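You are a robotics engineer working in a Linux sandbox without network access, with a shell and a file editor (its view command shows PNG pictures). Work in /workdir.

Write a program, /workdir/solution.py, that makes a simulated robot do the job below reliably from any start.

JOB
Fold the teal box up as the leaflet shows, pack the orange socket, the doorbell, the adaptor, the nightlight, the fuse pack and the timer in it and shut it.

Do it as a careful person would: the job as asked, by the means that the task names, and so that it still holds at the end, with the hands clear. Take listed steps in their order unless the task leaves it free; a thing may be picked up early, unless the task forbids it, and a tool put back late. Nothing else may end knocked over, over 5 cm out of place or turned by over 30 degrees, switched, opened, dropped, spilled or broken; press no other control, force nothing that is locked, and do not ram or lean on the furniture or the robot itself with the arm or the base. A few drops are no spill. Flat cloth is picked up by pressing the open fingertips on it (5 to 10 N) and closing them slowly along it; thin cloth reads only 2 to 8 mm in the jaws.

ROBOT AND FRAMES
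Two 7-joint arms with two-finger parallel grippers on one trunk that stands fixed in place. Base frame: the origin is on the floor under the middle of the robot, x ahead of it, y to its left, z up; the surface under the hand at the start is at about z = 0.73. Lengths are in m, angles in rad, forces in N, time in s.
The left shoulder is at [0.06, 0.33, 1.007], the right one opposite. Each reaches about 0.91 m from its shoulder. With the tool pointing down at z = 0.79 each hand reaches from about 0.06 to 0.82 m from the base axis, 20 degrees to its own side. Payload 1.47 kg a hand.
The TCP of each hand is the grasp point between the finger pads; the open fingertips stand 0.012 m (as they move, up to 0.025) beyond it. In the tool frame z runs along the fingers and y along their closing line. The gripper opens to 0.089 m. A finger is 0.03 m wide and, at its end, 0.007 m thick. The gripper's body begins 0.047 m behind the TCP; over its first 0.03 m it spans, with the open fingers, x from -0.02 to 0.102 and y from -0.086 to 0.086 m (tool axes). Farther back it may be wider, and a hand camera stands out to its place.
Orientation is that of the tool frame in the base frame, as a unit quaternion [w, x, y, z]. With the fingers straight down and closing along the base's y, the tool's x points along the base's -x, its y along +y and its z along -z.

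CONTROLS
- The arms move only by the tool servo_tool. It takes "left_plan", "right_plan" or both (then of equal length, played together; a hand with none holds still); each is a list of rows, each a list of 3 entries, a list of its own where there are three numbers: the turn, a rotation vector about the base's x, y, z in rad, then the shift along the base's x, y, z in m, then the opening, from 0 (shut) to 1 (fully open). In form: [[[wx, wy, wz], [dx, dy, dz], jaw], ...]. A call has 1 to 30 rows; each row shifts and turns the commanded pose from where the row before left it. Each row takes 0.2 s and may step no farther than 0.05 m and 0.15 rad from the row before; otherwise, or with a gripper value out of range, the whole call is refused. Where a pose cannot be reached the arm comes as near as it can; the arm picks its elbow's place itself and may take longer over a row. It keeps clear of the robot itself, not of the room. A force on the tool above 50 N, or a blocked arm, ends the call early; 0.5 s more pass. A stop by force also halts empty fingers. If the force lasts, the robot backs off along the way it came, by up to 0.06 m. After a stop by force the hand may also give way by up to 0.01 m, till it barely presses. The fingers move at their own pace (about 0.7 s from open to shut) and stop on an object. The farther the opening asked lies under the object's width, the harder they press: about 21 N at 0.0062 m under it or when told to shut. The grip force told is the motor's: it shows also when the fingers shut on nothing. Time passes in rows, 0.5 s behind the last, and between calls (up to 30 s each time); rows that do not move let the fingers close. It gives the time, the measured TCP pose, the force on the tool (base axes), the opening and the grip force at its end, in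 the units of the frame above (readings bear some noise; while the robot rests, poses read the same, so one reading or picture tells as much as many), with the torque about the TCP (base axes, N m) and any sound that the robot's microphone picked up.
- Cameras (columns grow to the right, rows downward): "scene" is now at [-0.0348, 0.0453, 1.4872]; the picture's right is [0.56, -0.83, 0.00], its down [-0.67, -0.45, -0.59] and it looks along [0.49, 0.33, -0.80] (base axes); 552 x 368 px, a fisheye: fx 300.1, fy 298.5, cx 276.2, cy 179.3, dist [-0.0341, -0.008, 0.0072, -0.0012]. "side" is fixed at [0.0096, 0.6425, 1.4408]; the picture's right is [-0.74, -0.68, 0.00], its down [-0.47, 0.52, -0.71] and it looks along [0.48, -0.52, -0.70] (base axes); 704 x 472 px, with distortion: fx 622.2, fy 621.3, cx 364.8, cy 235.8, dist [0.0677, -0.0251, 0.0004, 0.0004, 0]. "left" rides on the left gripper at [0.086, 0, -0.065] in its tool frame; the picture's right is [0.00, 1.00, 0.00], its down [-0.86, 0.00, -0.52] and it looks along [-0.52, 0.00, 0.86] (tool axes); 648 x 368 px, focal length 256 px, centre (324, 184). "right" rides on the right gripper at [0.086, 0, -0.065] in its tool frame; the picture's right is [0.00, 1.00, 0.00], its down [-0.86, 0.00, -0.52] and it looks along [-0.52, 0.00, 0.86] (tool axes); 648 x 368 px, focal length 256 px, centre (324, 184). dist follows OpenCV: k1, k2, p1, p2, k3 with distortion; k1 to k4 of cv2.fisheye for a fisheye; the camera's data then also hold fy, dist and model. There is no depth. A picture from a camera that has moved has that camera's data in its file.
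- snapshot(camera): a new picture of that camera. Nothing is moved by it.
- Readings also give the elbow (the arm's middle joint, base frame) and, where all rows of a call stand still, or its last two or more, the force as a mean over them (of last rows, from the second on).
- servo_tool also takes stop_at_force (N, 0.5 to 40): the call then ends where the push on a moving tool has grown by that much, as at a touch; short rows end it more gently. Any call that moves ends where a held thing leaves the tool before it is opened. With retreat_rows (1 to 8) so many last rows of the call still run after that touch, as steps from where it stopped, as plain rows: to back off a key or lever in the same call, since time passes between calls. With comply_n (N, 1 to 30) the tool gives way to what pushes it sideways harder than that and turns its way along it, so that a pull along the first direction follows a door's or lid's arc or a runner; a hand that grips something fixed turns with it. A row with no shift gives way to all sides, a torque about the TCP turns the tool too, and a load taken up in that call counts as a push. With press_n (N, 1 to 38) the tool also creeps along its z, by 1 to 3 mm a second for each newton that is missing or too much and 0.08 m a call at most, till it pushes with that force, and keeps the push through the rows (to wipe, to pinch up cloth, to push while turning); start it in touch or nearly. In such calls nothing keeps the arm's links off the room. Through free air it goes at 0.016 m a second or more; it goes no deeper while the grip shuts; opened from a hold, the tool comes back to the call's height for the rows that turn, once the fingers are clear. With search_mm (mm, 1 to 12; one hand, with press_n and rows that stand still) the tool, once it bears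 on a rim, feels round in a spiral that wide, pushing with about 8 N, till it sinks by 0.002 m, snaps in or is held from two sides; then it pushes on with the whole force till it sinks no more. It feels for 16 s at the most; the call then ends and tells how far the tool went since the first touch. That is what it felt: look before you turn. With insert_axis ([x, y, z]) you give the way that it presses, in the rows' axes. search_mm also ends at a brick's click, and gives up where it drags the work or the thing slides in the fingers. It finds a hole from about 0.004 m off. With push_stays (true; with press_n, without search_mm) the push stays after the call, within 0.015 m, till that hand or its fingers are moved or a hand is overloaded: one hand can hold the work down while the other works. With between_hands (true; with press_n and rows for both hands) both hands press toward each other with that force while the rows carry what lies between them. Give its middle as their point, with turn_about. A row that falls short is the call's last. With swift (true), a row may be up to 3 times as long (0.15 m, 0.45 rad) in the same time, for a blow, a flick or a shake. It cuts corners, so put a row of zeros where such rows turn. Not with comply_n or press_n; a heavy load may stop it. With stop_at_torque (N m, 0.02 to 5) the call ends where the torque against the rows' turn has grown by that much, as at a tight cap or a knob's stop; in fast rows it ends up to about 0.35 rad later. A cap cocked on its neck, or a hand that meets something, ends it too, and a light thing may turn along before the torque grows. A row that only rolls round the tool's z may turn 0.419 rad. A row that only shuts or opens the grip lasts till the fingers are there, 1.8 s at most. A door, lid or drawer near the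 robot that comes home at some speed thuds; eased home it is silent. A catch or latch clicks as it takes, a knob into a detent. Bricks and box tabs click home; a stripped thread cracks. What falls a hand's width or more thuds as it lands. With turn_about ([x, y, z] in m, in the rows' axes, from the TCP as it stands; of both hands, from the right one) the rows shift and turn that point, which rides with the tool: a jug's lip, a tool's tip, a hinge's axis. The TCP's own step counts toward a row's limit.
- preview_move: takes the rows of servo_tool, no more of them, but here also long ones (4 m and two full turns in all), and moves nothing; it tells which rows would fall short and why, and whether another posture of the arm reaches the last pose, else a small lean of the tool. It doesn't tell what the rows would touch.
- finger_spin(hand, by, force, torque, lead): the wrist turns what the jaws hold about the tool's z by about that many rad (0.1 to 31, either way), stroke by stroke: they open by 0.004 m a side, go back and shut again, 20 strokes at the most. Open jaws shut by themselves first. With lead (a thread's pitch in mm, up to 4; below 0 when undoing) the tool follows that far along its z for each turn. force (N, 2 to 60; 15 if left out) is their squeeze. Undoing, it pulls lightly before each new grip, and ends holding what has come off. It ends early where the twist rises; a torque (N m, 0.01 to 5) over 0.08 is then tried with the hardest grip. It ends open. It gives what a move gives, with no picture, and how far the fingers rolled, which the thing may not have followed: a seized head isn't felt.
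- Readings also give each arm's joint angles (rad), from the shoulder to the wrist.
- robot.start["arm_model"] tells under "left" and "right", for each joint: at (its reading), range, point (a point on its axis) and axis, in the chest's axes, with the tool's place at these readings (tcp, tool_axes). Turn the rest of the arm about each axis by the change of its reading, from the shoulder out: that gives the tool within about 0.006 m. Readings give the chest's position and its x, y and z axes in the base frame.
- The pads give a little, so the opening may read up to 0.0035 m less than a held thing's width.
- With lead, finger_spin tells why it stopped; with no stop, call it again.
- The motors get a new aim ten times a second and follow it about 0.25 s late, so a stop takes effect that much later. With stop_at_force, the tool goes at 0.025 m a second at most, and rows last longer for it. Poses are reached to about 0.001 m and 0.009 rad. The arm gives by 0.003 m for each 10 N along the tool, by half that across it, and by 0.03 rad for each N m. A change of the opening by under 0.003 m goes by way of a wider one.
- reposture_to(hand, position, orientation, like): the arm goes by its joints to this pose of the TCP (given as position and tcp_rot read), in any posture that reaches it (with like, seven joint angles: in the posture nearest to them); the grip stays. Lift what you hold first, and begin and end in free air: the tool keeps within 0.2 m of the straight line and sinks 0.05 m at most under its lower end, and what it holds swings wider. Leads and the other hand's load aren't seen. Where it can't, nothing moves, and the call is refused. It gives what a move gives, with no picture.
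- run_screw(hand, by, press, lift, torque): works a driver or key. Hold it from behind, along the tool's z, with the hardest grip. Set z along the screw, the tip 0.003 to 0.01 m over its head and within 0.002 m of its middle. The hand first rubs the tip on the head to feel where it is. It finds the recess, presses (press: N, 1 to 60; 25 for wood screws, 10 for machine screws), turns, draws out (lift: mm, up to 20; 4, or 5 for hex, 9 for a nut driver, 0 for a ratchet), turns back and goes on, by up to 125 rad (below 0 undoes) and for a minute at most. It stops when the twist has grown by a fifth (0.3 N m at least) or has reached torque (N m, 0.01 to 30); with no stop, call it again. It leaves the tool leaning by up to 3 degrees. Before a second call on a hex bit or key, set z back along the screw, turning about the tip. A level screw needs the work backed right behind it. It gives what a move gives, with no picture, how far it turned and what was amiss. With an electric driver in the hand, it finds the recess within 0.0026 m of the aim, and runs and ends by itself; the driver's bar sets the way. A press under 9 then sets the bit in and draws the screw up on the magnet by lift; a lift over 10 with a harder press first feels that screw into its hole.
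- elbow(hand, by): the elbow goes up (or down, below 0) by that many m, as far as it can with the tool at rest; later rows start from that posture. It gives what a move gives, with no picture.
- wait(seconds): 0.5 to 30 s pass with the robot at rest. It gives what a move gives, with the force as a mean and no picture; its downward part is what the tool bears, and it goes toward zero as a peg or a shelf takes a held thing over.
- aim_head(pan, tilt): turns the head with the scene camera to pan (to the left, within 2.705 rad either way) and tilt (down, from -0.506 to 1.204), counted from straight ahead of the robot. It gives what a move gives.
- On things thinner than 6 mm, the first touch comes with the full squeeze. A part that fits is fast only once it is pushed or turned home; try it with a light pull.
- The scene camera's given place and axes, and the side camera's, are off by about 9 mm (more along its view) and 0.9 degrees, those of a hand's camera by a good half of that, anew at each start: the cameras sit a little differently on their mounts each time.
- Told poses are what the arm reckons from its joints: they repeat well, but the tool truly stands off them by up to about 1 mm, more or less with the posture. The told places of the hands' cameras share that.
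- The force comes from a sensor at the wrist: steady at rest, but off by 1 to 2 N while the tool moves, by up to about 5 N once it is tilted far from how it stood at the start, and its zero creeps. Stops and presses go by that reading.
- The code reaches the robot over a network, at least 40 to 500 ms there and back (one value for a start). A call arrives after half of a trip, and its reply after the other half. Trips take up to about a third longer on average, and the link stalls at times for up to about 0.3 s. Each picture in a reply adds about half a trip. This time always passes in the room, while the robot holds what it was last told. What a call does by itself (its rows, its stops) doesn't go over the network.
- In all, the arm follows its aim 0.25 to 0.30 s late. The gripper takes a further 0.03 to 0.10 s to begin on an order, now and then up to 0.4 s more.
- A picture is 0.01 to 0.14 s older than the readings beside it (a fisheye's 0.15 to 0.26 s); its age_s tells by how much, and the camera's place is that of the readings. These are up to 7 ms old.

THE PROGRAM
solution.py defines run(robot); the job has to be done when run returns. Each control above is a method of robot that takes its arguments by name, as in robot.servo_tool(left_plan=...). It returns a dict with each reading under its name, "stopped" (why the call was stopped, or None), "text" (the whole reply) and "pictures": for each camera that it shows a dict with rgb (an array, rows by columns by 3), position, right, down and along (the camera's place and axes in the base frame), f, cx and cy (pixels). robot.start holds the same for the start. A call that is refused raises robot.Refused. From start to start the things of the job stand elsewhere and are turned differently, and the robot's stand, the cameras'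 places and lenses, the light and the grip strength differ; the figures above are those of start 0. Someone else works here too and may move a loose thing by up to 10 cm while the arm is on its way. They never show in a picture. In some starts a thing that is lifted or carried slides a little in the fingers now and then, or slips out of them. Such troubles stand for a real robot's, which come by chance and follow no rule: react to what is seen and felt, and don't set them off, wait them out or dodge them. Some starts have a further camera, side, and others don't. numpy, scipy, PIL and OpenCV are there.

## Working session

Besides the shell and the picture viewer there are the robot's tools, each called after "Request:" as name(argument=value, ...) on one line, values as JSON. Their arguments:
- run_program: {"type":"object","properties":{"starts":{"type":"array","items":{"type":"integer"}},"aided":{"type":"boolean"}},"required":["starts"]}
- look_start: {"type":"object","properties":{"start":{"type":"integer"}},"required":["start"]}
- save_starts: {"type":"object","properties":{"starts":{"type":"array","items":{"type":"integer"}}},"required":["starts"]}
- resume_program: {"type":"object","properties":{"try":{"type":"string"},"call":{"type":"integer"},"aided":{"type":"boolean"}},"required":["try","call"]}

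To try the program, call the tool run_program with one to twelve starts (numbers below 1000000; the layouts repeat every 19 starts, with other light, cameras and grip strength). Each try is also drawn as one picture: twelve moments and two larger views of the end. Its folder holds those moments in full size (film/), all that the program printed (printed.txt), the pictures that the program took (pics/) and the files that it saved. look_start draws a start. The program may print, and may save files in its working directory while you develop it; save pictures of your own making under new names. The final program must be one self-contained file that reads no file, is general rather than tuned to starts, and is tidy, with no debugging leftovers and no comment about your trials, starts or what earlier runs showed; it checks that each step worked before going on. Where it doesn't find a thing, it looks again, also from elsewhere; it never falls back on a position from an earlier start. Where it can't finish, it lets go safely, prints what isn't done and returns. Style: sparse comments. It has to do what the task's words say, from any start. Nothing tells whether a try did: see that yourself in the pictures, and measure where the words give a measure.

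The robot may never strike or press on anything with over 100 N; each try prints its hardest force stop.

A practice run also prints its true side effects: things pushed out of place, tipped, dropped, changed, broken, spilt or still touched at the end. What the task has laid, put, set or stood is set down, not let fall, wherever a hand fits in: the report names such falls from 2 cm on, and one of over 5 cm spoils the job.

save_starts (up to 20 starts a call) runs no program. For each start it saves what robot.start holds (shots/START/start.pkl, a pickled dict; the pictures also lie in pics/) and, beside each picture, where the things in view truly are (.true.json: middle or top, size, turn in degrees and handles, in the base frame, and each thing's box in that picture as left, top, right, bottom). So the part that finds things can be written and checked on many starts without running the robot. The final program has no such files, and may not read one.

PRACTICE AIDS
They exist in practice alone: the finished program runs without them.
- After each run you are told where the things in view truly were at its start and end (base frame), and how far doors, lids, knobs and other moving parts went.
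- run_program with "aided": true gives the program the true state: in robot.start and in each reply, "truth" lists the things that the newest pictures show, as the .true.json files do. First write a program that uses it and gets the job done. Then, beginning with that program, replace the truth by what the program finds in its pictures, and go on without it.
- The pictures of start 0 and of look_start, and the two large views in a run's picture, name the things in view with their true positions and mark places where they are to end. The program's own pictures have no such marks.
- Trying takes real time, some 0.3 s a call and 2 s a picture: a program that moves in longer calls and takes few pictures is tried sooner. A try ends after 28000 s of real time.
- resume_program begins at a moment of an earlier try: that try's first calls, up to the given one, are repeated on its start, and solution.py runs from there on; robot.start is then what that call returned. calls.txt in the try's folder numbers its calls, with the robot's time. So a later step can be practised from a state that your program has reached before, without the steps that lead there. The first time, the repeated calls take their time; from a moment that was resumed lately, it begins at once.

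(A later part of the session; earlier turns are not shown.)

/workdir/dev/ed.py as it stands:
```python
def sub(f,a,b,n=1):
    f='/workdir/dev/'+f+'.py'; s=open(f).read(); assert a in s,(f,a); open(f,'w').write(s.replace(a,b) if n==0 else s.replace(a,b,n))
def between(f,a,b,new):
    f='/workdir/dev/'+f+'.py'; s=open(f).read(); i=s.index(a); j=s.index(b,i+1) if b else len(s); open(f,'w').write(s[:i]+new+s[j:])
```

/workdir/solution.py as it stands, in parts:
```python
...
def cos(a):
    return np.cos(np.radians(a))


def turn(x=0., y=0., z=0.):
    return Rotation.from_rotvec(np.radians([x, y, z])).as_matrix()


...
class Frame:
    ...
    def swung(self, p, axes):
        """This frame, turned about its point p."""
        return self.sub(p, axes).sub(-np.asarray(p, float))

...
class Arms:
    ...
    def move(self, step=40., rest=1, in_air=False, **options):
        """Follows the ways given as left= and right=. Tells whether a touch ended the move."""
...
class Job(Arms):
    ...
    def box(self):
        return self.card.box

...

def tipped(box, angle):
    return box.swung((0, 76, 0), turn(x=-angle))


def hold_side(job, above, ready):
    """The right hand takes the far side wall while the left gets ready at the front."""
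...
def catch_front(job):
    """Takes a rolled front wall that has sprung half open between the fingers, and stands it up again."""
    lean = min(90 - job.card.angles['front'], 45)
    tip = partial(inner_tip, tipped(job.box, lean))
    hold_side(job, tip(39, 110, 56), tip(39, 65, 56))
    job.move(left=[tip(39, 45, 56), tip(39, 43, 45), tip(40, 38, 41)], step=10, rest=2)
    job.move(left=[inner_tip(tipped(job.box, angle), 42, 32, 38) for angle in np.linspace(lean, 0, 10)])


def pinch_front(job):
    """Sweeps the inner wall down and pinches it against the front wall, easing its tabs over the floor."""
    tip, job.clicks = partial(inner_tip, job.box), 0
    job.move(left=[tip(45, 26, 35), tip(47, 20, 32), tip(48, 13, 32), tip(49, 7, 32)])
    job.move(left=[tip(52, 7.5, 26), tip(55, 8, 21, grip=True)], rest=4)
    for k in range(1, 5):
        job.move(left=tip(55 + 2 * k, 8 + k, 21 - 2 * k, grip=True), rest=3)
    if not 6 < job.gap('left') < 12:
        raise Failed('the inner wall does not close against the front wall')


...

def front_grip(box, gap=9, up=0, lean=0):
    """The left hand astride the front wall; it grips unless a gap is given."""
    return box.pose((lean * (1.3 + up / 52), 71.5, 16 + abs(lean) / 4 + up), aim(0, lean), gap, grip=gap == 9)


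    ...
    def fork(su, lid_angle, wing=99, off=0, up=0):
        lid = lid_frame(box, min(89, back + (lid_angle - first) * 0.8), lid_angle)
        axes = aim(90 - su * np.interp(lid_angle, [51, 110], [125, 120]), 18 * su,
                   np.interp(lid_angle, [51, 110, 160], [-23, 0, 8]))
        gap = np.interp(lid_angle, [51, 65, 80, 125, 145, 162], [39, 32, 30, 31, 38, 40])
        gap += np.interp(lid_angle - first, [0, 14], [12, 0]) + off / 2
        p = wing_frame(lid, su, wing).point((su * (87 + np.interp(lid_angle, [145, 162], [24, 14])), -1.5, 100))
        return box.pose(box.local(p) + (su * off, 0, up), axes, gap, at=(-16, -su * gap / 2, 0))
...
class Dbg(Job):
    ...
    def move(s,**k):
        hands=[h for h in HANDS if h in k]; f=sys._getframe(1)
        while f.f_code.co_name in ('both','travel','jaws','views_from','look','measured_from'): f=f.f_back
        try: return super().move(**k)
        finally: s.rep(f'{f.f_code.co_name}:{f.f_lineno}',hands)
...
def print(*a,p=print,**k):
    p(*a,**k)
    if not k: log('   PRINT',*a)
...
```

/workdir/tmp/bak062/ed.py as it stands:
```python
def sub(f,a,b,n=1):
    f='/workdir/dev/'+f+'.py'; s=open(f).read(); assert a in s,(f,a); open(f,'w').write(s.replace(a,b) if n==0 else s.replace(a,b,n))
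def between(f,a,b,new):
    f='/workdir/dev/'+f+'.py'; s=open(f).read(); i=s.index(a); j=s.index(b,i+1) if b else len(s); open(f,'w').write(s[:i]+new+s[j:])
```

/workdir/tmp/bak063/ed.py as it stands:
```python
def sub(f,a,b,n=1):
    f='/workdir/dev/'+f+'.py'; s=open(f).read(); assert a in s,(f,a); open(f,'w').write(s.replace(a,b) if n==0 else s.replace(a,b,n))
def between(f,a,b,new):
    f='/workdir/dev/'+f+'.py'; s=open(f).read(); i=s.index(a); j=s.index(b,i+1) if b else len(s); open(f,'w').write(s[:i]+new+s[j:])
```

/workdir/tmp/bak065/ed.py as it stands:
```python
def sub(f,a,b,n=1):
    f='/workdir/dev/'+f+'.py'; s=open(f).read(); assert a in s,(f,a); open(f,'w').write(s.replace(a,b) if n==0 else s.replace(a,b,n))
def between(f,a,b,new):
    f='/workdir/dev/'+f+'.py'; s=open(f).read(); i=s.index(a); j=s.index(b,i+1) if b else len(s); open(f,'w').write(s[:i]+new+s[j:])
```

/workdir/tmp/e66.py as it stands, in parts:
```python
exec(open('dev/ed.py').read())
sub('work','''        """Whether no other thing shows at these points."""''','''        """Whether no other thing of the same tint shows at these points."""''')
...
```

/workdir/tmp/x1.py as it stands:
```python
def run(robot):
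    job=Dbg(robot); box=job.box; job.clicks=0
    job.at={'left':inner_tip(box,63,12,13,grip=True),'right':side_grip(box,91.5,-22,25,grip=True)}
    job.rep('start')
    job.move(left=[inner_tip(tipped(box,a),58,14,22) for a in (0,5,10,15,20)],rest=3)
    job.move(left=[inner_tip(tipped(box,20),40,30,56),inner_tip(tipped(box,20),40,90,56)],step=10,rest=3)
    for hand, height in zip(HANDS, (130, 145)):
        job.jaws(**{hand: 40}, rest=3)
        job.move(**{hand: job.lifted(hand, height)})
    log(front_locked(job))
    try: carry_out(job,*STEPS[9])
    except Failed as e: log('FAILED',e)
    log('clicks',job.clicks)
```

Request:
resume_program(try="065_start140", call=149)

```text
start 140: the program ran to its end; ended at 598 s after 112 calls; force stops 0; side effects: none; picture: runs/069_start140/film.png
truly, at the start (base frame, m): teal box middle [0.486, -0.064, 0.731], turned -167.0 degrees; orange socket middle [0.312, 0.352, 0.74], turned -70.0 degrees; teal box inside top [0.486, -0.066, 0.733], turned -167.0 degrees; doorbell middle [0.642, 0.293, 0.74], turned -94.0 degrees; adaptor middle [0.452, 0.156, 0.74], turned 91.0 degrees; nightlight middle [0.577, 0.422, 0.74], turned -6.0 degrees; fuse pack middle [0.498, 0.322, 0.74], turned -10.0 degrees; timer middle [0.527, 0.201, 0.74], turned -22.0 degrees; teal box front wall middle [0.463, 0.032, 0.731], turned to -0.0 degrees (shut 90.0, open 0.0); teal box right side middle [0.372, -0.091, 0.731], turned to 0.0 degrees (shut 90.0, open 0.0); teal box back wall middle [0.508, -0.16, 0.731], turned to -0.0 degrees (shut 90.0, open 0.0); teal box wall top middle [0.457, 0.059, 0.731], turned to -0.0 degrees (shut 90.0, open 0.0); teal box right front ear middle [0.35, 0.007, 0.731],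 turned to -0.0 degrees (shut 90.0, open 0.0); teal box left side middle [0.599, -0.038, 0.731], turned to 0.0 degrees (shut 90.0, open 0.0); teal box right back ear middle [0.395, -0.186, 0.731], turned to 0.0 degrees (shut 90.0, open 0.0); teal box inner wall middle [0.45, 0.086, 0.731], turned to -0.0 degrees (shut 90.0, open 0.0)
truly, at the end (base frame, m): teal box middle [0.439, -0.039, 0.731], turned -179.0 degrees; orange socket middle [0.312, 0.352, 0.74], turned -70.0 degrees; teal box inside top [0.439, -0.041, 0.733], turned -179.0 degrees; doorbell middle [0.642, 0.293, 0.74], turned -94.0 degrees; adaptor middle [0.572, 0.267, 0.74], turned 45.0 degrees; nightlight middle [0.577, 0.422, 0.74], turned -6.0 degrees; fuse pack middle [0.498, 0.322, 0.74], turned -10.0 degrees; timer middle [0.406, 0.275, 0.74], turned -90.0 degrees; teal box inner wall middle [0.438, 0.043, 0.785], turned to 62.9 degrees (shut 90.0, open 0.0); teal box wall top middle [0.437, 0.066, 0.773], turned to 45.3 degrees (shut 90.0, open 0.0); teal box front wall middle [0.438, 0.051, 0.751], turned to 51.0 degrees (shut 90.0, open 0.0); teal box left front ear middle [0.505, 0.038, 0.76], turned to 80.0 degrees (shut 90.0, open 0.0); teal box right front ear middle [0.371, 0.035, 0.76], turned to 80.8 degrees (shut 90.0, open 0.0); teal box left back ear middle [0.509, -0.105, 0.76], turned to 96.1 degrees (shut 90.0, open 0.0); teal box right back ear middle [0.373, -0.108, 0.76], turned to 95.8 degrees (shut 90.0, open 0.0); teal box back wall middle [0.441, -0.138, 0.731], turned to 0.0 degrees (shut 90.0, open 0.0)
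truly, parts that move: teal box front wall turns from 90 (shut) to 0 (open) degrees: -0 at the start, -0 to 90 on the way, 51 at the end; teal box right side turns from 90 (shut) to 0 (open) degrees: 0 at the start, 0 to 91 on the way, 81.8 at the end; teal box back wall turns from 90 (shut) to 0 (open) degrees: -0 at the start, -0.4 to 0.2 on the way, 0 at the end; teal box wall top turns from 90 (shut) to 0 (open) degrees: -0 at the start, -0 to 70.5 on the way, 45.3 at the end; teal box right front ear turns from 90 (shut) to 0 (open) degrees: -0 at the start, -0 to 100 on the way, 80.8 at the end; teal box left side turns from 90 (shut) to 0 (open) degrees: 0 at the start, 0 to 92.1 on the way, 80.8 at the end; teal box right back ear turns from 90 (shut) to 0 (open) degrees: 0 at the start, 0 to 96.4 on the way, 95.8 at the end; teal box inner wall turns from 90 (shut) to 0 (open) degrees: -0 at the start, -0 to 109.6 on the way, 62.9 at the end
Trouble while trying to fold and lock the front wall: the inner wall does not close against the front wall
Trouble while trying to fold and lock the front wall: the inner wall does not close against the front wall
Trouble while trying to fold and lock the front wall: the inner wall does not close against the front wall
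Trouble while trying to fold and lock the front wall: the inner wall does not close against the front wall
```

```bash
cd /workdir; W=190 dev/lg 069 . | sed 's/ |r .*g\([0-9.]*\)/ rg\1/' | head -90
```

```text
## runs/069_start140
[130 337] start |l [-0.1 68.8 35.8] e[-0.1 -0.7 -1.1] F[ 0.   2.  -2.7] g9.1 rg3.1
[131 339] run:2075 |l [ 0.4 78.8 39.5] e[ 0.4 -3.9  0.5] F[ 0.4 -4.9  0.2] g23.1
[132 342] run:2076 |l [  0.2 105.4 107.7] e[ 0.2 -1.3  0.1] F[0.4 0.1 0.5] g55.9
[133 343] run:2078 |l [  0.2 105.4 107.6] e[ 0.2 -1.3  0. ] F[0.3 0.1 0.3] g40.0
[134 344] run:2079 |l [ -0.1 105.1 129.9] e[-0.1 -1.6 -0.1] F[0.2 0.2 0.2] g40.0
[135 346] run:2078 rg40.0
[136 348] run:2079 rg40.0
[138 354] front_locked:1626 |l [  0.7  98.7 141.8] e[ 0.7 -1.3 -0.2] F[0.2 0.4 0.4] g88.9 rg88.4
   fit 140 [445.3   2.8] 1.3 sup((406), 432) 2s  fw=53 wt=60 iw=50 ls=84 lfe=77 lbe=97 rs=84 rfe=77 rbe=96
False
[142 362] hold_side:1538 |l [ -0.3 147.1 110. ] e[-0.3 -0.8 -0.5] F[ 0.1 -0.1  0.1] g56.4 rg40.3
[143 364] hold_side:1540 |l [  0.4 121.7  75.1] e[0.4 0.8 0.5] F[0.3 0.2 0.1] g56.4 rg40.3
[144 366] hold_side:1541 rg2.9
[145 367] catch_front:1579 |l [  0.8 101.1  60.7] e[0.8 0.3 2. ] F[-0.1  1.   3.3] g41.1
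[146 371] catch_front:1580 |l [ 2.1 61.4 63.3] e[2.1 0.4 7.2] F[-4.1  5.2 14.9] g44.7
[147 373] pinch_front:1586 |l [ 3.4 66.1 37. ] e[3.4 1.1 5.5] F[0.9 5.5 9.9] g44.7
[148 384] pinch_front:1587 |l [ 2.8 65.4 37.6] e[ 2.8 -0.1  4.6] F[0.3 2.2 7.9] g35.1
[149 386] pinch_front:1589 |l [ 2.6 65.7 37.6] e[ 2.6 -0.8  3.6] F[0.9 1.3 5.6] g35.1
[150 387] pinch_front:1589 |l [ 1.6 67.6 37.2] e[1.6 0.1 2.2] F[0.3 1.4 3.7] g35.1
[151 389] pinch_front:1589 |l [ 1.1 68.5 37.4] e[ 1.1 -0.   1.4] F[ 1.9 -1.1  3. ] g35.1
[152 390] pinch_front:1589 |l [ 0.9 69.5 37.9] e[ 0.9 -0.   1. ] F[2.7 0.  1.6] g34.8
   PRINT Trouble while trying to fold and lock the front wall: the inner wall does not close against the front wall
[153 391] put_back:1020 rg2.9
[154 393] put_back:1021 rg8.1
[155 395] let_go:1030 rg16.1
[156 397] let_go:1031 rg16.1
[157 398] let_go:1032 rg16.1
[158 404] let_go:1030 |l [ 1.1 69.  39.7] e[ 1.1 -0.5  2.8] F[ 0.1 -0.   4.5] g46.3
[159 407] let_go:1031 |l [ 1.3 68.5 85.3] e[ 1.3 -1.   3.4] F[-0.4  0.2  5.1] g42.9
[160 409] let_go:1032 |l [  0.5  69.9 181.1] e[0.5 0.4 1.1] F[0.1 0.2 0.4] g42.4
[162 414] front_locked:1626 |l [  0.9  99.9 142.1] e[ 0.9 -0.1  0.1] F[0.4 0.4 0.5] g88.4 rg88.9
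   fit 164 [444.1  -9.4] 1.2 sup((365), 433) 2s  fw=49 wt=60 iw=50 ls=81 lfe=79 lbe=96 rs=82 rfe=79 rbe=96
[166 423] hold_side:1538 |l [ -0.2 155.6 104.9] e[-0.2  0.2 -0.4] F[0.1 0.2 0.1] g55.6 rg39.5
[167 425] hold_side:1540 |l [ -0.  125.9  71.3] e[-0. -0.  0.] F[-0.1  0.7  0.1] g55.6 rg39.5
[168 427] hold_side:1541 rg2.9
[169 429] catch_front:1579 |l [  0.6 104.9  59.1] e[0.6 0.1 2.3] F[0.1 1.6 4. ] g42.1
[170 432] catch_front:1580 |l [ 1.9 61.  62.6] e[ 1.9 -0.   6.5] F[-2.5  5.9 14.2] g45.5
[171 435] pinch_front:1586 |l [ 2.1 64.9 35.7] e[ 2.1 -0.1  4.2] F[1.3 2.9 8.6] g40.8
[172 446] pinch_front:1587 |l [ 1.3 64.8 36.2] e[ 1.3 -0.7  3.2] F[0.5 1.9 6.3] g38.0
[173 448] pinch_front:1589 |l [ 1.2 64.9 36.3] e[ 1.2 -1.6  2.3] F[0.5 0.4 5.3] g38.0
[174 449] pinch_front:1589 |l [ 0.7 66.3 36.7] e[ 0.7 -1.2  1.7] F[ 1.1 -1.8  3. ] g37.7
[175 451] pinch_front:1589 |l [ 0.8 66.8 36.7] e[ 0.8 -1.7  0.7] F[ 1.3 -2.8  2.1] g37.7
[176 452] pinch_front:1589 |l [ 0.6 67.7 36.8] e[ 0.6 -1.8 -0.1] F[ 1.7 -3.1  0.9] g37.7
   PRINT Trouble while trying to fold and lock the front wall: the inner wall does not close against the front wall
[177 453] put_back:1020 rg3.1
[178 454] put_back:1021 rg8.1
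[179 456] let_go:1030 rg16.1
[180 458] let_go:1031 rg16.1
[181 460] let_go:1032 rg16.1
[182 466] let_go:1030 |l [ 1.  68.  39.7] e[ 1.  -1.5  2.8] F[ 0.2 -1.3  4.4] g50.4
[183 468] let_go:1031 |l [ 0.2 69.9 81.5] e[ 0.2  0.4 -0.4] F[0.4 0.2 0.2] g45.5
[184 470] let_go:1032 |l [  0.3  69.7 179.8] e[ 0.3  0.2 -0.2] F[0.6 0.3 0.1] g45.5
[186 476] front_locked:1626 |l [  0.3  99.6 141.9] e[ 0.3 -0.4 -0.1] F[0.4 0.4 0.6] g88.9 rg88.9
   fit 188 [442.9 -15.5] 1.3 sup((370), 431) 2s  fw=49 wt=60 iw=50 ls=81 lfe=78 lbe=96 rs=82 rfe=80 rbe=96
[190 484] hold_side:1538 |l [ -0.5 155.5 104.6] e[-0.5 -0.6 -0.2] F[0.1 0.4 0.1] g55.9 rg40.0
[191 486] hold_side:1540 |l [ -0.1 126.5  70.7] e[-0.1  0.1 -0.3] F[0.3 0.3 0.4] g55.9 rg40.0
[192 488] hold_side:1541 rg2.9
[193 490] catch_front:1579 |l [  0.9 104.1  59.8] e[ 0.9 -1.   3.2] F[-1.1  0.7  6.8] g42.1
[194 492] catch_front:1580 |l [ 2.8 61.7 62.8] e[2.8 0.7 6.7] F[-0.3  4.9 14.4] g43.2
[195 495] pinch_front:1586 |l [ 2.2 63.1 36.5] e[ 2.2 -1.9  5. ] F[-0.2  0.1 10.4] g39.3
[196 506] pinch_front:1587 |l [ 1.7 64.2 36.2] e[ 1.7 -1.3  3.2] F[-0.2  0.8  8.6] g38.5
[197 508] pinch_front:1589 |l [ 1.4 64.9 36.5] e[ 1.4 -1.6  2.5] F[0.8 0.4 6.5] g38.0
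[198 510] pinch_front:1589 |l [ 0.7 65.6 36.7] e[ 0.7 -1.9  1.7] F[ 1.1 -1.1  3.3] g37.7
[199 511] pinch_front:1589 |l [ 0.8 66.3 36.8] e[ 0.8 -2.2  0.8] F[ 1.5 -2.   1.5] g37.7
[200 512] pinch_front:1589 |l [ 1.1 67.1 37.6] e[ 1.1 -2.4  0.7] F[ 1.7 -2.4  0.1] g37.7
   PRINT Trouble while trying to fold and lock the front wall: the inner wall does not close against the front wall
[201 514] put_back:1020 rg3.1
[202 515] put_back:1021 rg8.1
[203 516] let_go:1030 rg16.1
[204 518] let_go:1031 rg16.1
[205 520] let_go:1032 rg16.1
[206 522] let_go:1030 |l [ 1.5 68.  38.9] e[ 1.5 -1.5  2. ] F[ 0.8 -0.9  4.9] g49.7
[207 524] let_go:1031 |l [ 0.5 70.2 82.5] e[0.5 0.7 0.6] F[0.  1.3 1.8] g45.5
[208 526] let_go:1032 |l [ -0.1  69.9 180.1] e[-0.1  0.4  0.1] F[0.4 0.5 0.4] g45.5
[212 534] front_locked:1626 |l [  0.2 100.4 141.3] e[ 0.2  0.4 -0.7] F[0.  0.5 0.4] g88.4 rg88.9 || left hand out of reach, appro
   fit 214 [442.1 -23.6] 1.0 sup((375), 435) 2s  fw=49 wt=60 iw=50 ls=81 lfe=79 lbe=96 rs=82 rfe=80 rbe=96
[218 544] hold_side:1538 |l [ -0.1 155.3 105.3] e[-0.1 -0.5  0.3] F[ 0.4  0.4 -0.1] g55.9 rght hand out of reach, approac
[219 546] hold_side:1540 |l [ -0.4 126.6  70.6] e[-0.4  0.4 -0.5] F[0.2 0.8 0.2] g55.9 rg40.0
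[220 548] hold_side:1541 rg2.9
[221 550] catch_front:1579 |l [  0.1 105.2  58.7] e[0.1 0.2 2. ] F[-1.6  1.4  5.5] g41.6
[222 552] catch_front:1580 |l [ 1.9 64.7 62.8] e[1.9 3.7 6.7] F[-4.4  7.2 17. ] g47.3
[223 555] pinch_front:1586 |l [ 2.9 67.  36. ] e[2.9 2.  4.5] F[ 1.6  3.8 10. ] g38.7
[224 566] pinch_front:1587 |l [ 2.3 66.8 36.4] e[2.3 1.3 3.4] F[0.5 2.6 6.9] g37.7
[225 568] pinch_front:1589 |l [ 1.5 67.5 37. ] e[1.5 1.  3. ] F[-1.6  2.5  7.5] g35.9
[226 569] pinch_front:1589 |l [ 1.3 68.1 37.1] e[1.3 0.6 2.1] F[0.7 1.2 4.4] g35.6
[227 571] pinch_front:1589 |l [ 0.7 69.1 37.2] e[0.7 0.6 1.2] F[ 1.1 -0.1  3. ] g35.6
[228 572] pinch_front:1589 |l [ 0.6 70.  37.7] e[0.6 0.5 0.8] F[2.4 0.9 1.9] g35.1
   PRINT Trouble while trying to fold and lock the front wall: the inner wall does not close against the front wall
[229 573] put_back:1020 rg2.9
```

```bash
cd /workdir && cat > tmp/e1.py <<'EOF'
exec(open('dev/ed.py').read())
between('fold','''    lean = min(90 - job.card.angles['front'], 45)
''','''

def pinch_front''','''    def fork(angle, gap=38, up=0):
        return tip(41.5 + 49 * cos(angle), 57 + up, gap, np.interp(angle, [50, 90], [42, 24]))
    tip, start = partial(inner_tip, job.box), job.card.angles['front']
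    hold_side(job, fork(start, 60, 70), fork(start, 60, 20))
    job.move(left=[fork(start, gap) for gap in (60, 52, 45, 38)], step=10, rest=2)
    job.move(left=[fork(angle) for angle in np.linspace(start, 90, 10)])
    job.move(left=[tip(40, 53, 40, 18), tip(40, 48, 41, 12), tip(40, 43, 41, 6), tip(40, 38, 41), tip(42, 32, 38)])
''')
sub('fold','''def tipped(box, angle):
    return box.swung((0, 76, 0), turn(x=-angle))


''','')
sub('fold','''def front_grip(''','''def tipped(box, angle):
    return box.swung((0, 76, 0), turn(x=-angle))


def front_grip(''')
EOF
python3 tmp/e1.py; sed -i 's/try: carry_out(job,\*STEPS\[9\])/try: fold_front(job); log(front_locked(job))/' tmp/x1.py
dev/mk from=065_start140:9 && cat tmp/x1.py >> solution.py
```

```text
runs/065_start140 call 130
```

Request:
resume_program(try="065_start140", call=149)

```text
start 140: the program ran to its end; ended at 412 s after 39 calls; force stops 0; side effects: none; picture: runs/070_start140/film.png
truly, at the start (base frame, m): teal box middle [0.486, -0.064, 0.731], turned -167.0 degrees; orange socket middle [0.312, 0.352, 0.74], turned -70.0 degrees; teal box inside top [0.486, -0.066, 0.733], turned -167.0 degrees; doorbell middle [0.642, 0.293, 0.74], turned -94.0 degrees; adaptor middle [0.452, 0.156, 0.74], turned 91.0 degrees; nightlight middle [0.577, 0.422, 0.74], turned -6.0 degrees; fuse pack middle [0.498, 0.322, 0.74], turned -10.0 degrees; timer middle [0.527, 0.201, 0.74], turned -22.0 degrees; teal box front wall middle [0.463, 0.032, 0.731], turned to -0.0 degrees (shut 90.0, open 0.0); teal box right side middle [0.372, -0.091, 0.731], turned to 0.0 degrees (shut 90.0, open 0.0); teal box back wall middle [0.508, -0.16, 0.731], turned to -0.0 degrees (shut 90.0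, open 0.0); teal box wall top middle [0.457, 0.059, 0.731], turned to -0.0 degrees (shut 90.0, open 0.0); teal box right front ear middle [0.35, 0.007, 0.731], turned to -0.0 degrees (shut 90.0, open 0.0); teal box left side middle [0.599, -0.038, 0.731], turned to 0.0 degrees (shut 90.0, open 0.0); teal box right back ear middle [0.395, -0.186, 0.731], turned to 0.0 degrees (shut 90.0, open 0.0); teal box inner wall middle [0.45, 0.086, 0.731], turned to -0.0 degrees (shut 90.0, open 0.0)
truly, at the end (base frame, m): teal box middle [0.448, 0.0, 0.732], turned -179.0 degrees; orange socket middle [0.312, 0.352, 0.74], turned -70.0 degrees; teal box inside top [0.448, -0.002, 0.733], turned -179.0 degrees; doorbell middle [0.642, 0.293, 0.74], turned -94.0 degrees; adaptor middle [0.572, 0.267, 0.74], turned 45.0 degrees; nightlight middle [0.577, 0.422, 0.74], turned -6.0 degrees; fuse pack middle [0.498, 0.322, 0.74], turned -10.0 degrees; timer middle [0.406, 0.275, 0.74], turned -90.0 degrees; teal box wall top middle [0.447, 0.071, 0.781], turned to 84.2 degrees (shut 90.0, open 0.0); teal box front wall middle [0.447, 0.074, 0.756], turned to 89.4 degrees (shut 90.0, open 0.0); teal box inner wall middle [0.447, 0.067, 0.757], turned to 94.9 degrees (shut 90.0, open 0.0); teal box right front ear middle [0.384, 0.069, 0.757], turned to 89.6 degrees (shut 90.0, open 0.0); teal box left front ear middle [0.509, 0.072, 0.756], turned to 89.6 degrees (shut 90.0, open 0.0); teal box back wall middle [0.45, -0.099, 0.732], turned to -0.1 degrees (shut 90.0, open 0.0); teal box right back ear middle [0.385, -0.069, 0.756], turned to 96.3 degrees (shut 90.0, open 0.0); teal box left back ear middle [0.514, -0.067, 0.756], turned to 96.6 degrees (shut 90.0, open 0.0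)
truly, parts that move: teal box front wall turns from 90 (shut) to 0 (open) degrees: -0 at the start, -0 to 90 on the way, 89.4 at the end; teal box right side turns from 90 (shut) to 0 (open) degrees: 0 at the start, 0 to 89 on the way, 89 at the end; teal box back wall turns from 90 (shut) to 0 (open) degrees: -0 at the start, -0.2 to 0.2 on the way, -0.1 at the end; teal box wall top turns from 90 (shut) to 0 (open) degrees: -0 at the start, -0 to 84.2 on the way, 84.2 at the end; teal box right front ear turns from 90 (shut) to 0 (open) degrees: -0 at the start, -0 to 89.6 on the way, 89.6 at the end; teal box left side turns from 90 (shut) to 0 (open) degrees: 0 at the start, 0 to 90.4 on the way, 90 at the end; teal box right back ear turns from 90 (shut) to 0 (open) degrees: 0 at the start, 0 to 96.4 on the way, 96.3 at the end; teal box inner wall turns from 90 (shut) to 0 (open) degrees: -0 at the start, -0 to 110.2 on the way, 94.9 at the end
```

```bash
cd /workdir; W=190 dev/lg 070 . | sed 's/ |r .*g\([0-9.]*\)/ rg\1/' | tail -n +10 | head -50
```

```text
   fit 140 [445.3   2.8] 1.3 sup((409), 433) 2s  fw=53 wt=60 iw=50 ls=84 lfe=77 lbe=97 rs=84 rfe=79 rbe=96
False
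[142 362] hold_side:1534 |l [  0.5 106.3 122.3] e[ 0.5 -1.  -0.9] F[0.1 0.3 0. ] g60.3 rg40.3
[143 364] hold_side:1536 |l [ -0.3 107.5  74. ] e[-0.3  0.2  0.8] F[ 0.5 -0.2  0.3] g60.3 rg40.3
[144 366] hold_side:1537 rg2.9
[145 368] catch_front:1576 |l [ -0.9 101.5  62.8] e[-0.9  0.5 -0.1] F[0.4 0.1 0. ] g38.5
[146 370] catch_front:1577 |l [-0.4 68.7 71.4] e[-0.4  0.1  0.1] F[ 0.2  1.7 -1. ] g38.7
[147 372] catch_front:1578 |l [-0.4 61.4 56.6] e[-0.4  0.4  0.5] F[ 0.4 -0.3  1.4] g38.0
[148 374] pinch_front:1584 |l [-0.9 65.3 32. ] e[-0.9  0.3  0.5] F[ 1.  -0.8  0.8] g32.0
[149 376] pinch_front:1585 |l [-0.7 66.7 32.3] e[-0.7  1.2 -0.7] F[-0.7  2.6  0.1] g9.1
[150 378] pinch_front:1587 |l [-0.9 67.5 33.7] e[-0.9  1.  -0.3] F[-0.6  2.7 -1. ] g9.1
[151 379] pinch_front:1587 |l [-0.5 68.  34.1] e[-0.5  0.5 -0.9] F[-1.4  2.1 -1.3] g9.1
[152 381] pinch_front:1587 |l [-0.6 68.5 35.1] e[-0.6  0.  -0.9] F[-0.8  2.1 -2.9] g9.1
[153 382] pinch_front:1587 |l [-0.5 69.3 36. ] e[-0.5 -0.2 -0.9] F[-0.9  1.1 -3.3] g9.1
[154 386] fold_front:1607 |l [-0.5 69.3 47.6] e[-0.5 -0.5  0.8] F[ 0.7 -1.9 -0.1] g10.4
[155 388] fold_front:1610 |l [-0.5 69.1 47.5] e[-0.5 -0.7  0.7] F[ 0.5 -0.2  0.3] g9.1
[156 390] fold_front:1610 |l [-0.4 69.1 48.7] e[-0.4 -0.7 -0.1] F[ 0.5 -0.5 -1.3] g9.1
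[157 391] fold_front:1610 |l [-0.4 69.5 47.7] e[-0.4 -0.3  0.9] F[ 0.2 -0.8  0.3] g9.6
[158 394] fold_front:1611 |l [ 1.5 69.3 37.4] e[ 1.5 -0.5  4.6] F[ 0.3 -0.2  7.5] g9.6 || heard: click, click
[159 396] fold_front:1612 |l [ 1.3 69.6 37.5] e[ 1.3 -0.2  4.7] F[0.  0.6 0.3] g17.9
[160 398] fold_front:1614 |l [ 1.3 69.6 37.5] e[ 1.3 -0.2  4.7] F[0.1 0.2 0.5] g40.0
[161 399] fold_front:1615 |l [-0.2 70.1 93.9] e[-0.2  0.3  0.9] F[0.4 0.3 0.3] g40.0
[162 401] fold_front:1614 rg40.0
[163 402] fold_front:1615 rg40.0
[164 404] fold_front:1617 |l [-0.5 70.4 86.7] e[-0.5 -0.1  0.4] F[ 0.3 -0.   0.3] g0.0
[165 406] fold_front:1618 |l [ 0.1 69.6 76.8] e[0. 0. 0.] F[-0.3  0.6  2.5] g0.0 || touch
[167 412] front_locked:1624 |l [ -0.8 100.6 141.5] e[-0.8  0.6 -0.5] F[0.4 0.1 0.1] g88.9 rg88.9
   fit 169 [447.7  -0.3] 1.0 sup((369), 376) 2s  fw=90 wt=87 iw=92 ls=90 lfe=89 lbe=98 rs=89 rfe=89 rbe=98
True
clicks 2
```

```bash
cd /workdir && dev/final && python3 - <<'EOF'
import ast,collections,re
src=open('solution.py').read(); t=ast.parse(src)
defs=set(); 
for n in ast.walk(t):
    if isinstance(n,(ast.FunctionDef,ast.ClassDef)): defs.add(n.name)
    if isinstance(n,(ast.Import,ast.ImportFrom)): defs|={(a.asname or a.name) for a in n.names}
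    if isinstance(n,ast.Name) and isinstance(n.ctx,ast.Store): defs.add(n.id)
    if isinstance(n,ast.Attribute) and isinstance(n.ctx,ast.Store): defs.add(n.attr)
used=set()
for n in ast.walk(t):
    if isinstance(n,ast.Name) and isinstance(n.ctx,ast.Load): used.add(n.id)
    if isinstance(n,ast.Attribute) and isinstance(n.ctx,ast.Load): used.add(n.attr)
print('unused',sorted(defs-used))
import builtins
args={a.arg for n in ast.walk(t) if isinstance(n,ast.arguments) for a in n.args+n.kwonlyargs+[x for x in (n.vararg,n.kwarg) if x]}|{n.name for n in ast.walk(t) if isinstance(n,ast.ExceptHandler)}
print('undefined',{n.id for n in ast.walk(t) if isinstance(n,ast.Name)}-defs-args-set(dir(builtins)))
for f in ast.walk(t):
    if isinstance(f,ast.FunctionDef):
        loads={n.id for n in ast.walk(f) if isinstance(n,ast.Name) and isinstance(n.ctx,ast.Load)}
        st={n.id for n in ast.walk(f) if isinstance(n,ast.Name) and isinstance(n.ctx,ast.Store)}|{a.arg for a in f.args.args}
        u=st-loads-{'_','attempt','self'}
        if u: print(f.name,u)
L=src.split('\n'); print(collections.Counter(len(l) for l in L if len(l)>120))
print([l for l in L if '#' in l])
EOF
dev/mk; mkdir -p tmp/bak071 && cp dev/*.py tmp/bak071/
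```

```text
 1883 12060 96601 solution.py
unused ['_', 'run']
undefined set()
Counter({122: 5, 125: 4, 123: 3, 121: 2, 124: 1, 126: 1})
['# The front leaf and the open left end of the leaflet, counted from its left foot.', '# Where the middle of each body goes (u, v, yaw), how the jaws take it, and from how far it is pushed there.']
```

Request:
run_program(starts=[142,143,144,145,146,147,148,149,150,151,159,160])

```text
start 142: the program ran to its end; ended at 990 s after 411 calls; force stops 0; side effects: none; picture: runs/071_start142/film.png
truly, at the start (base frame, m): teal box middle [0.422, -0.035, 0.731], turned -175.0 degrees; orange socket middle [0.419, 0.262, 0.74], turned -180.0 degrees; teal box inside top [0.422, -0.037, 0.733], turned -175.0 degrees; doorbell middle [0.429, 0.384, 0.74], turned -91.0 degrees; adaptor middle [0.618, 0.311, 0.74], turned -179.0 degrees; nightlight middle [0.321, 0.336, 0.74], turned 120.0 degrees; fuse pack middle [0.469, 0.206, 0.74], turned -88.0 degrees; timer middle [0.543, 0.212, 0.74], turned 88.0 degrees; teal box left front ear middle [0.529, 0.075, 0.731], turned to -0.0 degrees (shut 90.0, open 0.0); teal box left side middle [0.538, -0.025, 0.731], turned to 0.0 degrees (shut 90.0, open 0.0); teal box front wall middle [0.413, 0.063, 0.731], turned to -0.0 degrees (shut 90.0, open 0.0); teal box wall top middle [0.411, 0.091, 0.731], turned to -0.0 degrees (shut 90.0, open 0.0); box leaflet middle [0.753, -0.003, 0.863], turned -105.0 degrees; teal box inner wall middle [0.408, 0.118, 0.731], turned to -0.0 degrees (shut 90.0, open 0.0); teal box left back ear middle [0.546, -0.122, 0.731], turned to 0.0 degrees (shut 90.0, open 0.0); teal box back wall middle [0.431, -0.133, 0.731], turned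 to -0.0 degrees (shut 90.0, open 0.0)
truly, at the end (base frame, m): teal box middle [0.365, 0.0, 0.731], turned -90.0 degrees; orange socket middle [0.416, -0.036, 0.743], turned -90.0 degrees; teal box inside top [0.367, 0.0, 0.733], turned -90.0 degrees; doorbell middle [0.318, -0.004, 0.743], turned -90.0 degrees; adaptor middle [0.359, -0.054, 0.743], turned 180.0 degrees; nightlight middle [0.416, 0.048, 0.743], turned 180.0 degrees; fuse pack middle [0.366, -0.003, 0.743], turned 90.0 degrees; timer middle [0.355, 0.052, 0.743], turned 0.0 degrees; teal box left lid wing middle [0.369, 0.088, 0.762], turned to 87.8 degrees (shut 90.0, open 0.0); teal box right lid wing middle [0.369, -0.088, 0.762], turned to 87.7 degrees (shut 90.0, open 0.0); teal box left side middle [0.365, 0.092, 0.756], turned to 89.5 degrees (shut 90.0, open 0.0); teal box right side middle [0.365, -0.092, 0.756], turned to 89.2 degrees (shut 90.0, open 0.0); teal box left back ear middle [0.436, 0.064, 0.756], turned to 89.4 degrees (shut 90.0, open 0.0); teal box right back ear middle [0.436, -0.064, 0.756], turned to 89.4 degrees (shut 90.0, open 0.0); teal box right front ear middle [0.294, -0.062, 0.756], turned to 89.6 degrees (shut 90.0, open 0.0); teal box left front ear middle [0.294, 0.063, 0.756], turned to 89.6 degrees (shut 90.0, open 0.0)
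truly, parts that move: teal box left front ear turns from 90 (shut) to 0 (open) degrees: -0 at the start, -2.5 to 146.7 on the way, 89.6 at the end; teal box left side turns from 90 (shut) to 0 (open) degrees: 0 at the start, 0 to 136.3 on the way, 89.5 at the end; teal box front wall turns from 90 (shut) to 0 (open) degrees: -0 at the start, -0 to 90.8 on the way, 89.4 at the end; teal box wall top turns from 90 (shut) to 0 (open) degrees: -0 at the start, -0 to 97.5 on the way, 83.8 at the end; teal box inner wall turns from 90 (shut) to 0 (open) degrees: -0 at the start, -0 to 108.9 on the way, 95.3 at the end; teal box left back ear turns from 90 (shut) to 0 (open) degrees: 0 at the start, -2.6 to 159.7 on the way, 89.4 at the end; teal box back wall turns from 90 (shut) to 0 (open) degrees: -0 at the start, -0.4 to 90.5 on the way, 87.4 at the end; teal box right side turns from 90 (shut) to 0 (open) degrees: 0 at the start, 0 to 135.8 on the way, 89.2 at the end

start 143: the program ran to its end; ended at 1089 s after 487 calls; force stops 0; side effects: none; picture: runs/071_start143/film.png
truly, at the start (base frame, m): teal box middle [0.503, -0.128, 0.731], turned 173.0 degrees; orange socket middle [0.591, 0.26, 0.74], turned -87.0 degrees; teal box inside top [0.503, -0.13, 0.733], turned 173.0 degrees; doorbell middle [0.399, 0.191, 0.74], turned -49.0 degrees; adaptor middle [0.675, 0.129, 0.74], turned -55.0 degrees; nightlight middle [0.5, 0.157, 0.74], turned 149.0 degrees; fuse pack middle [0.524, 0.28, 0.74], turned 18.0 degrees; timer middle [0.578, 0.112, 0.74], turned -17.0 degrees; teal box right side middle [0.388, -0.115, 0.731], turned to 0.0 degrees (shut 90.0, open 0.0); teal box back wall middle [0.492, -0.226, 0.731], turned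 to -0.0 degrees (shut 90.0, open 0.0); teal box right back ear middle [0.377, -0.212, 0.731], turned to 0.0 degrees (shut 90.0, open 0.0); teal box front wall middle [0.514, -0.03, 0.731], turned to -0.0 degrees (shut 90.0, open 0.0); teal box right front ear middle [0.399, -0.015, 0.731], turned to -0.0 degrees (shut 90.0, open 0.0); teal box wall top middle [0.518, -0.002, 0.731], turned to -0.0 degrees (shut 90.0, open 0.0); teal box inner wall middle [0.521, 0.025, 0.731], turned to -0.0 degrees (shut 90.0, open 0.0); teal box left side middle [0.618, -0.141, 0.731], turned to 0.0 degrees (shut 90.0, open 0.0)
truly, at the end (base frame, m): teal box middle [0.376, 0.001, 0.731], turned -91.0 degrees; orange socket middle [0.426, -0.038, 0.743], turned 89.0 degrees; teal box inside top [0.377, 0.0, 0.733], turned -91.0 degrees; doorbell middle [0.332, -0.005, 0.743], turned -90.0 degrees; adaptor middle [0.369, -0.054, 0.743], turned 179.0 degrees; nightlight middle [0.427, 0.048, 0.743], turned 179.0 degrees; fuse pack middle [0.378, -0.004, 0.743], turned 89.0 degrees; timer middle [0.365, 0.052, 0.743], turned 0.0 degrees; teal box left lid wing middle [0.381, 0.088, 0.762], turned to 87.7 degrees (shut 90.0, open 0.0); teal box right lid wing middle [0.379, -0.087, 0.762], turned to 87.7 degrees (shut 90.0, open 0.0); teal box left side middle [0.377, 0.092, 0.756], turned to 89.4 degrees (shut 90.0, open 0.0); teal box right side middle [0.374, -0.091, 0.756], turned to 89.2 degrees (shut 90.0, open 0.0); teal box left back ear middle [0.447, 0.064, 0.756], turned to 89.4 degrees (shut 90.0, open 0.0); teal box right back ear middle [0.446, -0.065, 0.756], turned to 89.6 degrees (shut 90.0, open 0.0); teal box left front ear middle [0.305, 0.064, 0.756], turned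 to 89.6 degrees (shut 90.0, open 0.0); teal box right front ear middle [0.304, -0.061, 0.756], turned to 89.6 degrees (shut 90.0, open 0.0)
truly, parts that move: teal box right side turns from 90 (shut) to 0 (open) degrees: 0 at the start, 0 to 137.7 on the way, 89.2 at the end; teal box back wall turns from 90 (shut) to 0 (open) degrees: -0 at the start, -0.5 to 90.5 on the way, 87.4 at the end; teal box right back ear turns from 90 (shut) to 0 (open) degrees: 0 at the start, -4.7 to 158.6 on the way, 89.6 at the end; teal box front wall turns from 90 (shut) to 0 (open) degrees: -0 at the start, -0 to 90.7 on the way, 89.4 at the end; teal box right front ear turns from 90 (shut) to 0 (open) degrees: -0 at the start, -4.5 to 148.3 on the way, 89.6 at the end; teal box wall top turns from 90 (shut) to 0 (open) degrees: -0 at the start, -0 to 97.5 on the way, 84.1 at the end; teal box inner wall turns from 90 (shut) to 0 (open) degrees: -0 at the start, -0 to 109.1 on the way, 95 at the end; teal box left side turns from 90 (shut) to 0 (open) degrees: 0 at the start, 0 to 135.7 on the way, 89.4 at the end

start 144: the program ran to its end; ended at 1156 s after 529 calls; force stops 0; side effects: none; picture: runs/071_start144/film.png
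truly, at the start (base frame, m): teal box middle [0.6, -0.181, 0.731], turned -177.0 degrees; orange socket middle [0.415, 0.0, 0.74], turned 177.0 degrees; teal box inside top [0.6, -0.183, 0.733], turned -177.0 degrees; doorbell middle [0.386, 0.141, 0.74], turned -140.0 degrees; adaptor middle [0.507, 0.117, 0.74], turned -179.0 degrees; nightlight middle [0.564, 0.226, 0.74], turned 164.0 degrees; fuse pack middle [0.462, 0.248, 0.74], turned -18.0 degrees; timer middle [0.645, 0.088, 0.74], turned 168.0 degrees; teal box front wall middle [0.596, -0.082, 0.731], turned to -0.0 degrees (shut 90.0, open 0.0); teal box right side middle [0.484, -0.186, 0.731], turned to 0.0 degrees (shut 90.0, open 0.0); teal box wall top middle [0.594, -0.055, 0.731], turned to -0.0 degrees (shut 90.0, open 0.0); teal box right front ear middle [0.48, -0.087, 0.731], turned to -0.0 degrees (shut 90.0, open 0.0); teal box inner wall middle [0.593, -0.027, 0.731], turned to -0.0 degrees (shut 90.0, open 0.0); teal box back wall middle [0.605, -0.28, 0.731], turned to -0.0 degrees (shut 90.0, open 0.0); teal box right back ear middle [0.489, -0.285, 0.731], turned to 0.0 degrees (shut 90.0, open 0.0); teal box left side middle [0.716, -0.176, 0.731], turned to 0.0 degrees (shut 90.0, open 0.0)
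truly, at the end (base frame, m): teal box middle [0.376, 0.001, 0.731], turned -89.0 degrees; orange socket middle [0.427, -0.033, 0.743], turned 90.0 degrees; teal box inside top [0.378, 0.001, 0.733], turned -89.0 degrees; doorbell middle [0.332, -0.003, 0.743], turned -89.0 degrees; adaptor middle [0.374, -0.052, 0.743], turned -180.0 degrees; nightlight middle [0.427, 0.052, 0.743], turned -179.0 degrees; fuse pack middle [0.379, -0.003, 0.743], turned 90.0 degrees; timer middle [0.368, 0.05, 0.743], turned 1.0 degrees; teal box left lid wing middle [0.379, 0.089, 0.762], turned to 87.7 degrees (shut 90.0, open 0.0); teal box right lid wing middle [0.381, -0.086, 0.762], turned to 87.7 degrees (shut 90.0, open 0.0); teal box left side middle [0.375, 0.093, 0.756], turned to 89.2 degrees (shut 90.0, open 0.0); teal box right side middle [0.377, -0.091, 0.756], turned to 89.2 degrees (shut 90.0, open 0.0); teal box right back ear middle [0.448, -0.062, 0.756], turned to 89.5 degrees (shut 90.0, open 0.0); teal box left back ear middle [0.447, 0.066, 0.756], turned to 89.5 degrees (shut 90.0, open 0.0); teal box left front ear middle [0.305, 0.063, 0.756], turned to 89.6 degrees (shut 90.0, open 0.0); teal box right front ear middle [0.306, -0.062, 0.756], turned to 89.6 degrees (shut 90.0, open 0.0)
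truly, parts that move: teal box front wall turns from 90 (shut) to 0 (open) degrees: -0 at the start, -0 to 91 on the way, 89.4 at the end; teal box right side turns from 90 (shut) to 0 (open) degrees: 0 at the start, 0 to 137.5 on the way, 89.2 at the end; teal box wall top turns from 90 (shut) to 0 (open) degrees: -0 at the start, -0 to 98.1 on the way, 83.5 at the end; teal box right front ear turns from 90 (shut) to 0 (open) degrees: -0 at the start, -4.1 to 145.3 on the way, 89.6 at the end; teal box inner wall turns from 90 (shut) to 0 (open) degrees: -0 at the start, -0 to 109.4 on the way, 95.6 at the end; teal box back wall turns from 90 (shut) to 0 (open) degrees: -0 at the start, -0.2 to 90.5 on the way, 87.4 at the end; teal box right back ear turns from 90 (shut) to 0 (open) degrees: 0 at the start, -4.2 to 159.7 on the way, 89.5 at the end; teal box left side turns from 90 (shut) to 0 (open) degrees: 0 at the start, 0 to 135.5 on the way, 89.2 at the end
Trouble while trying to fold and lock the front wall: the inner wall does not close against the front wall

start 145: the program ran to its end; ended at 1037 s after 442 calls; force stops 0; side effects: none; picture: runs/071_start145/film.png
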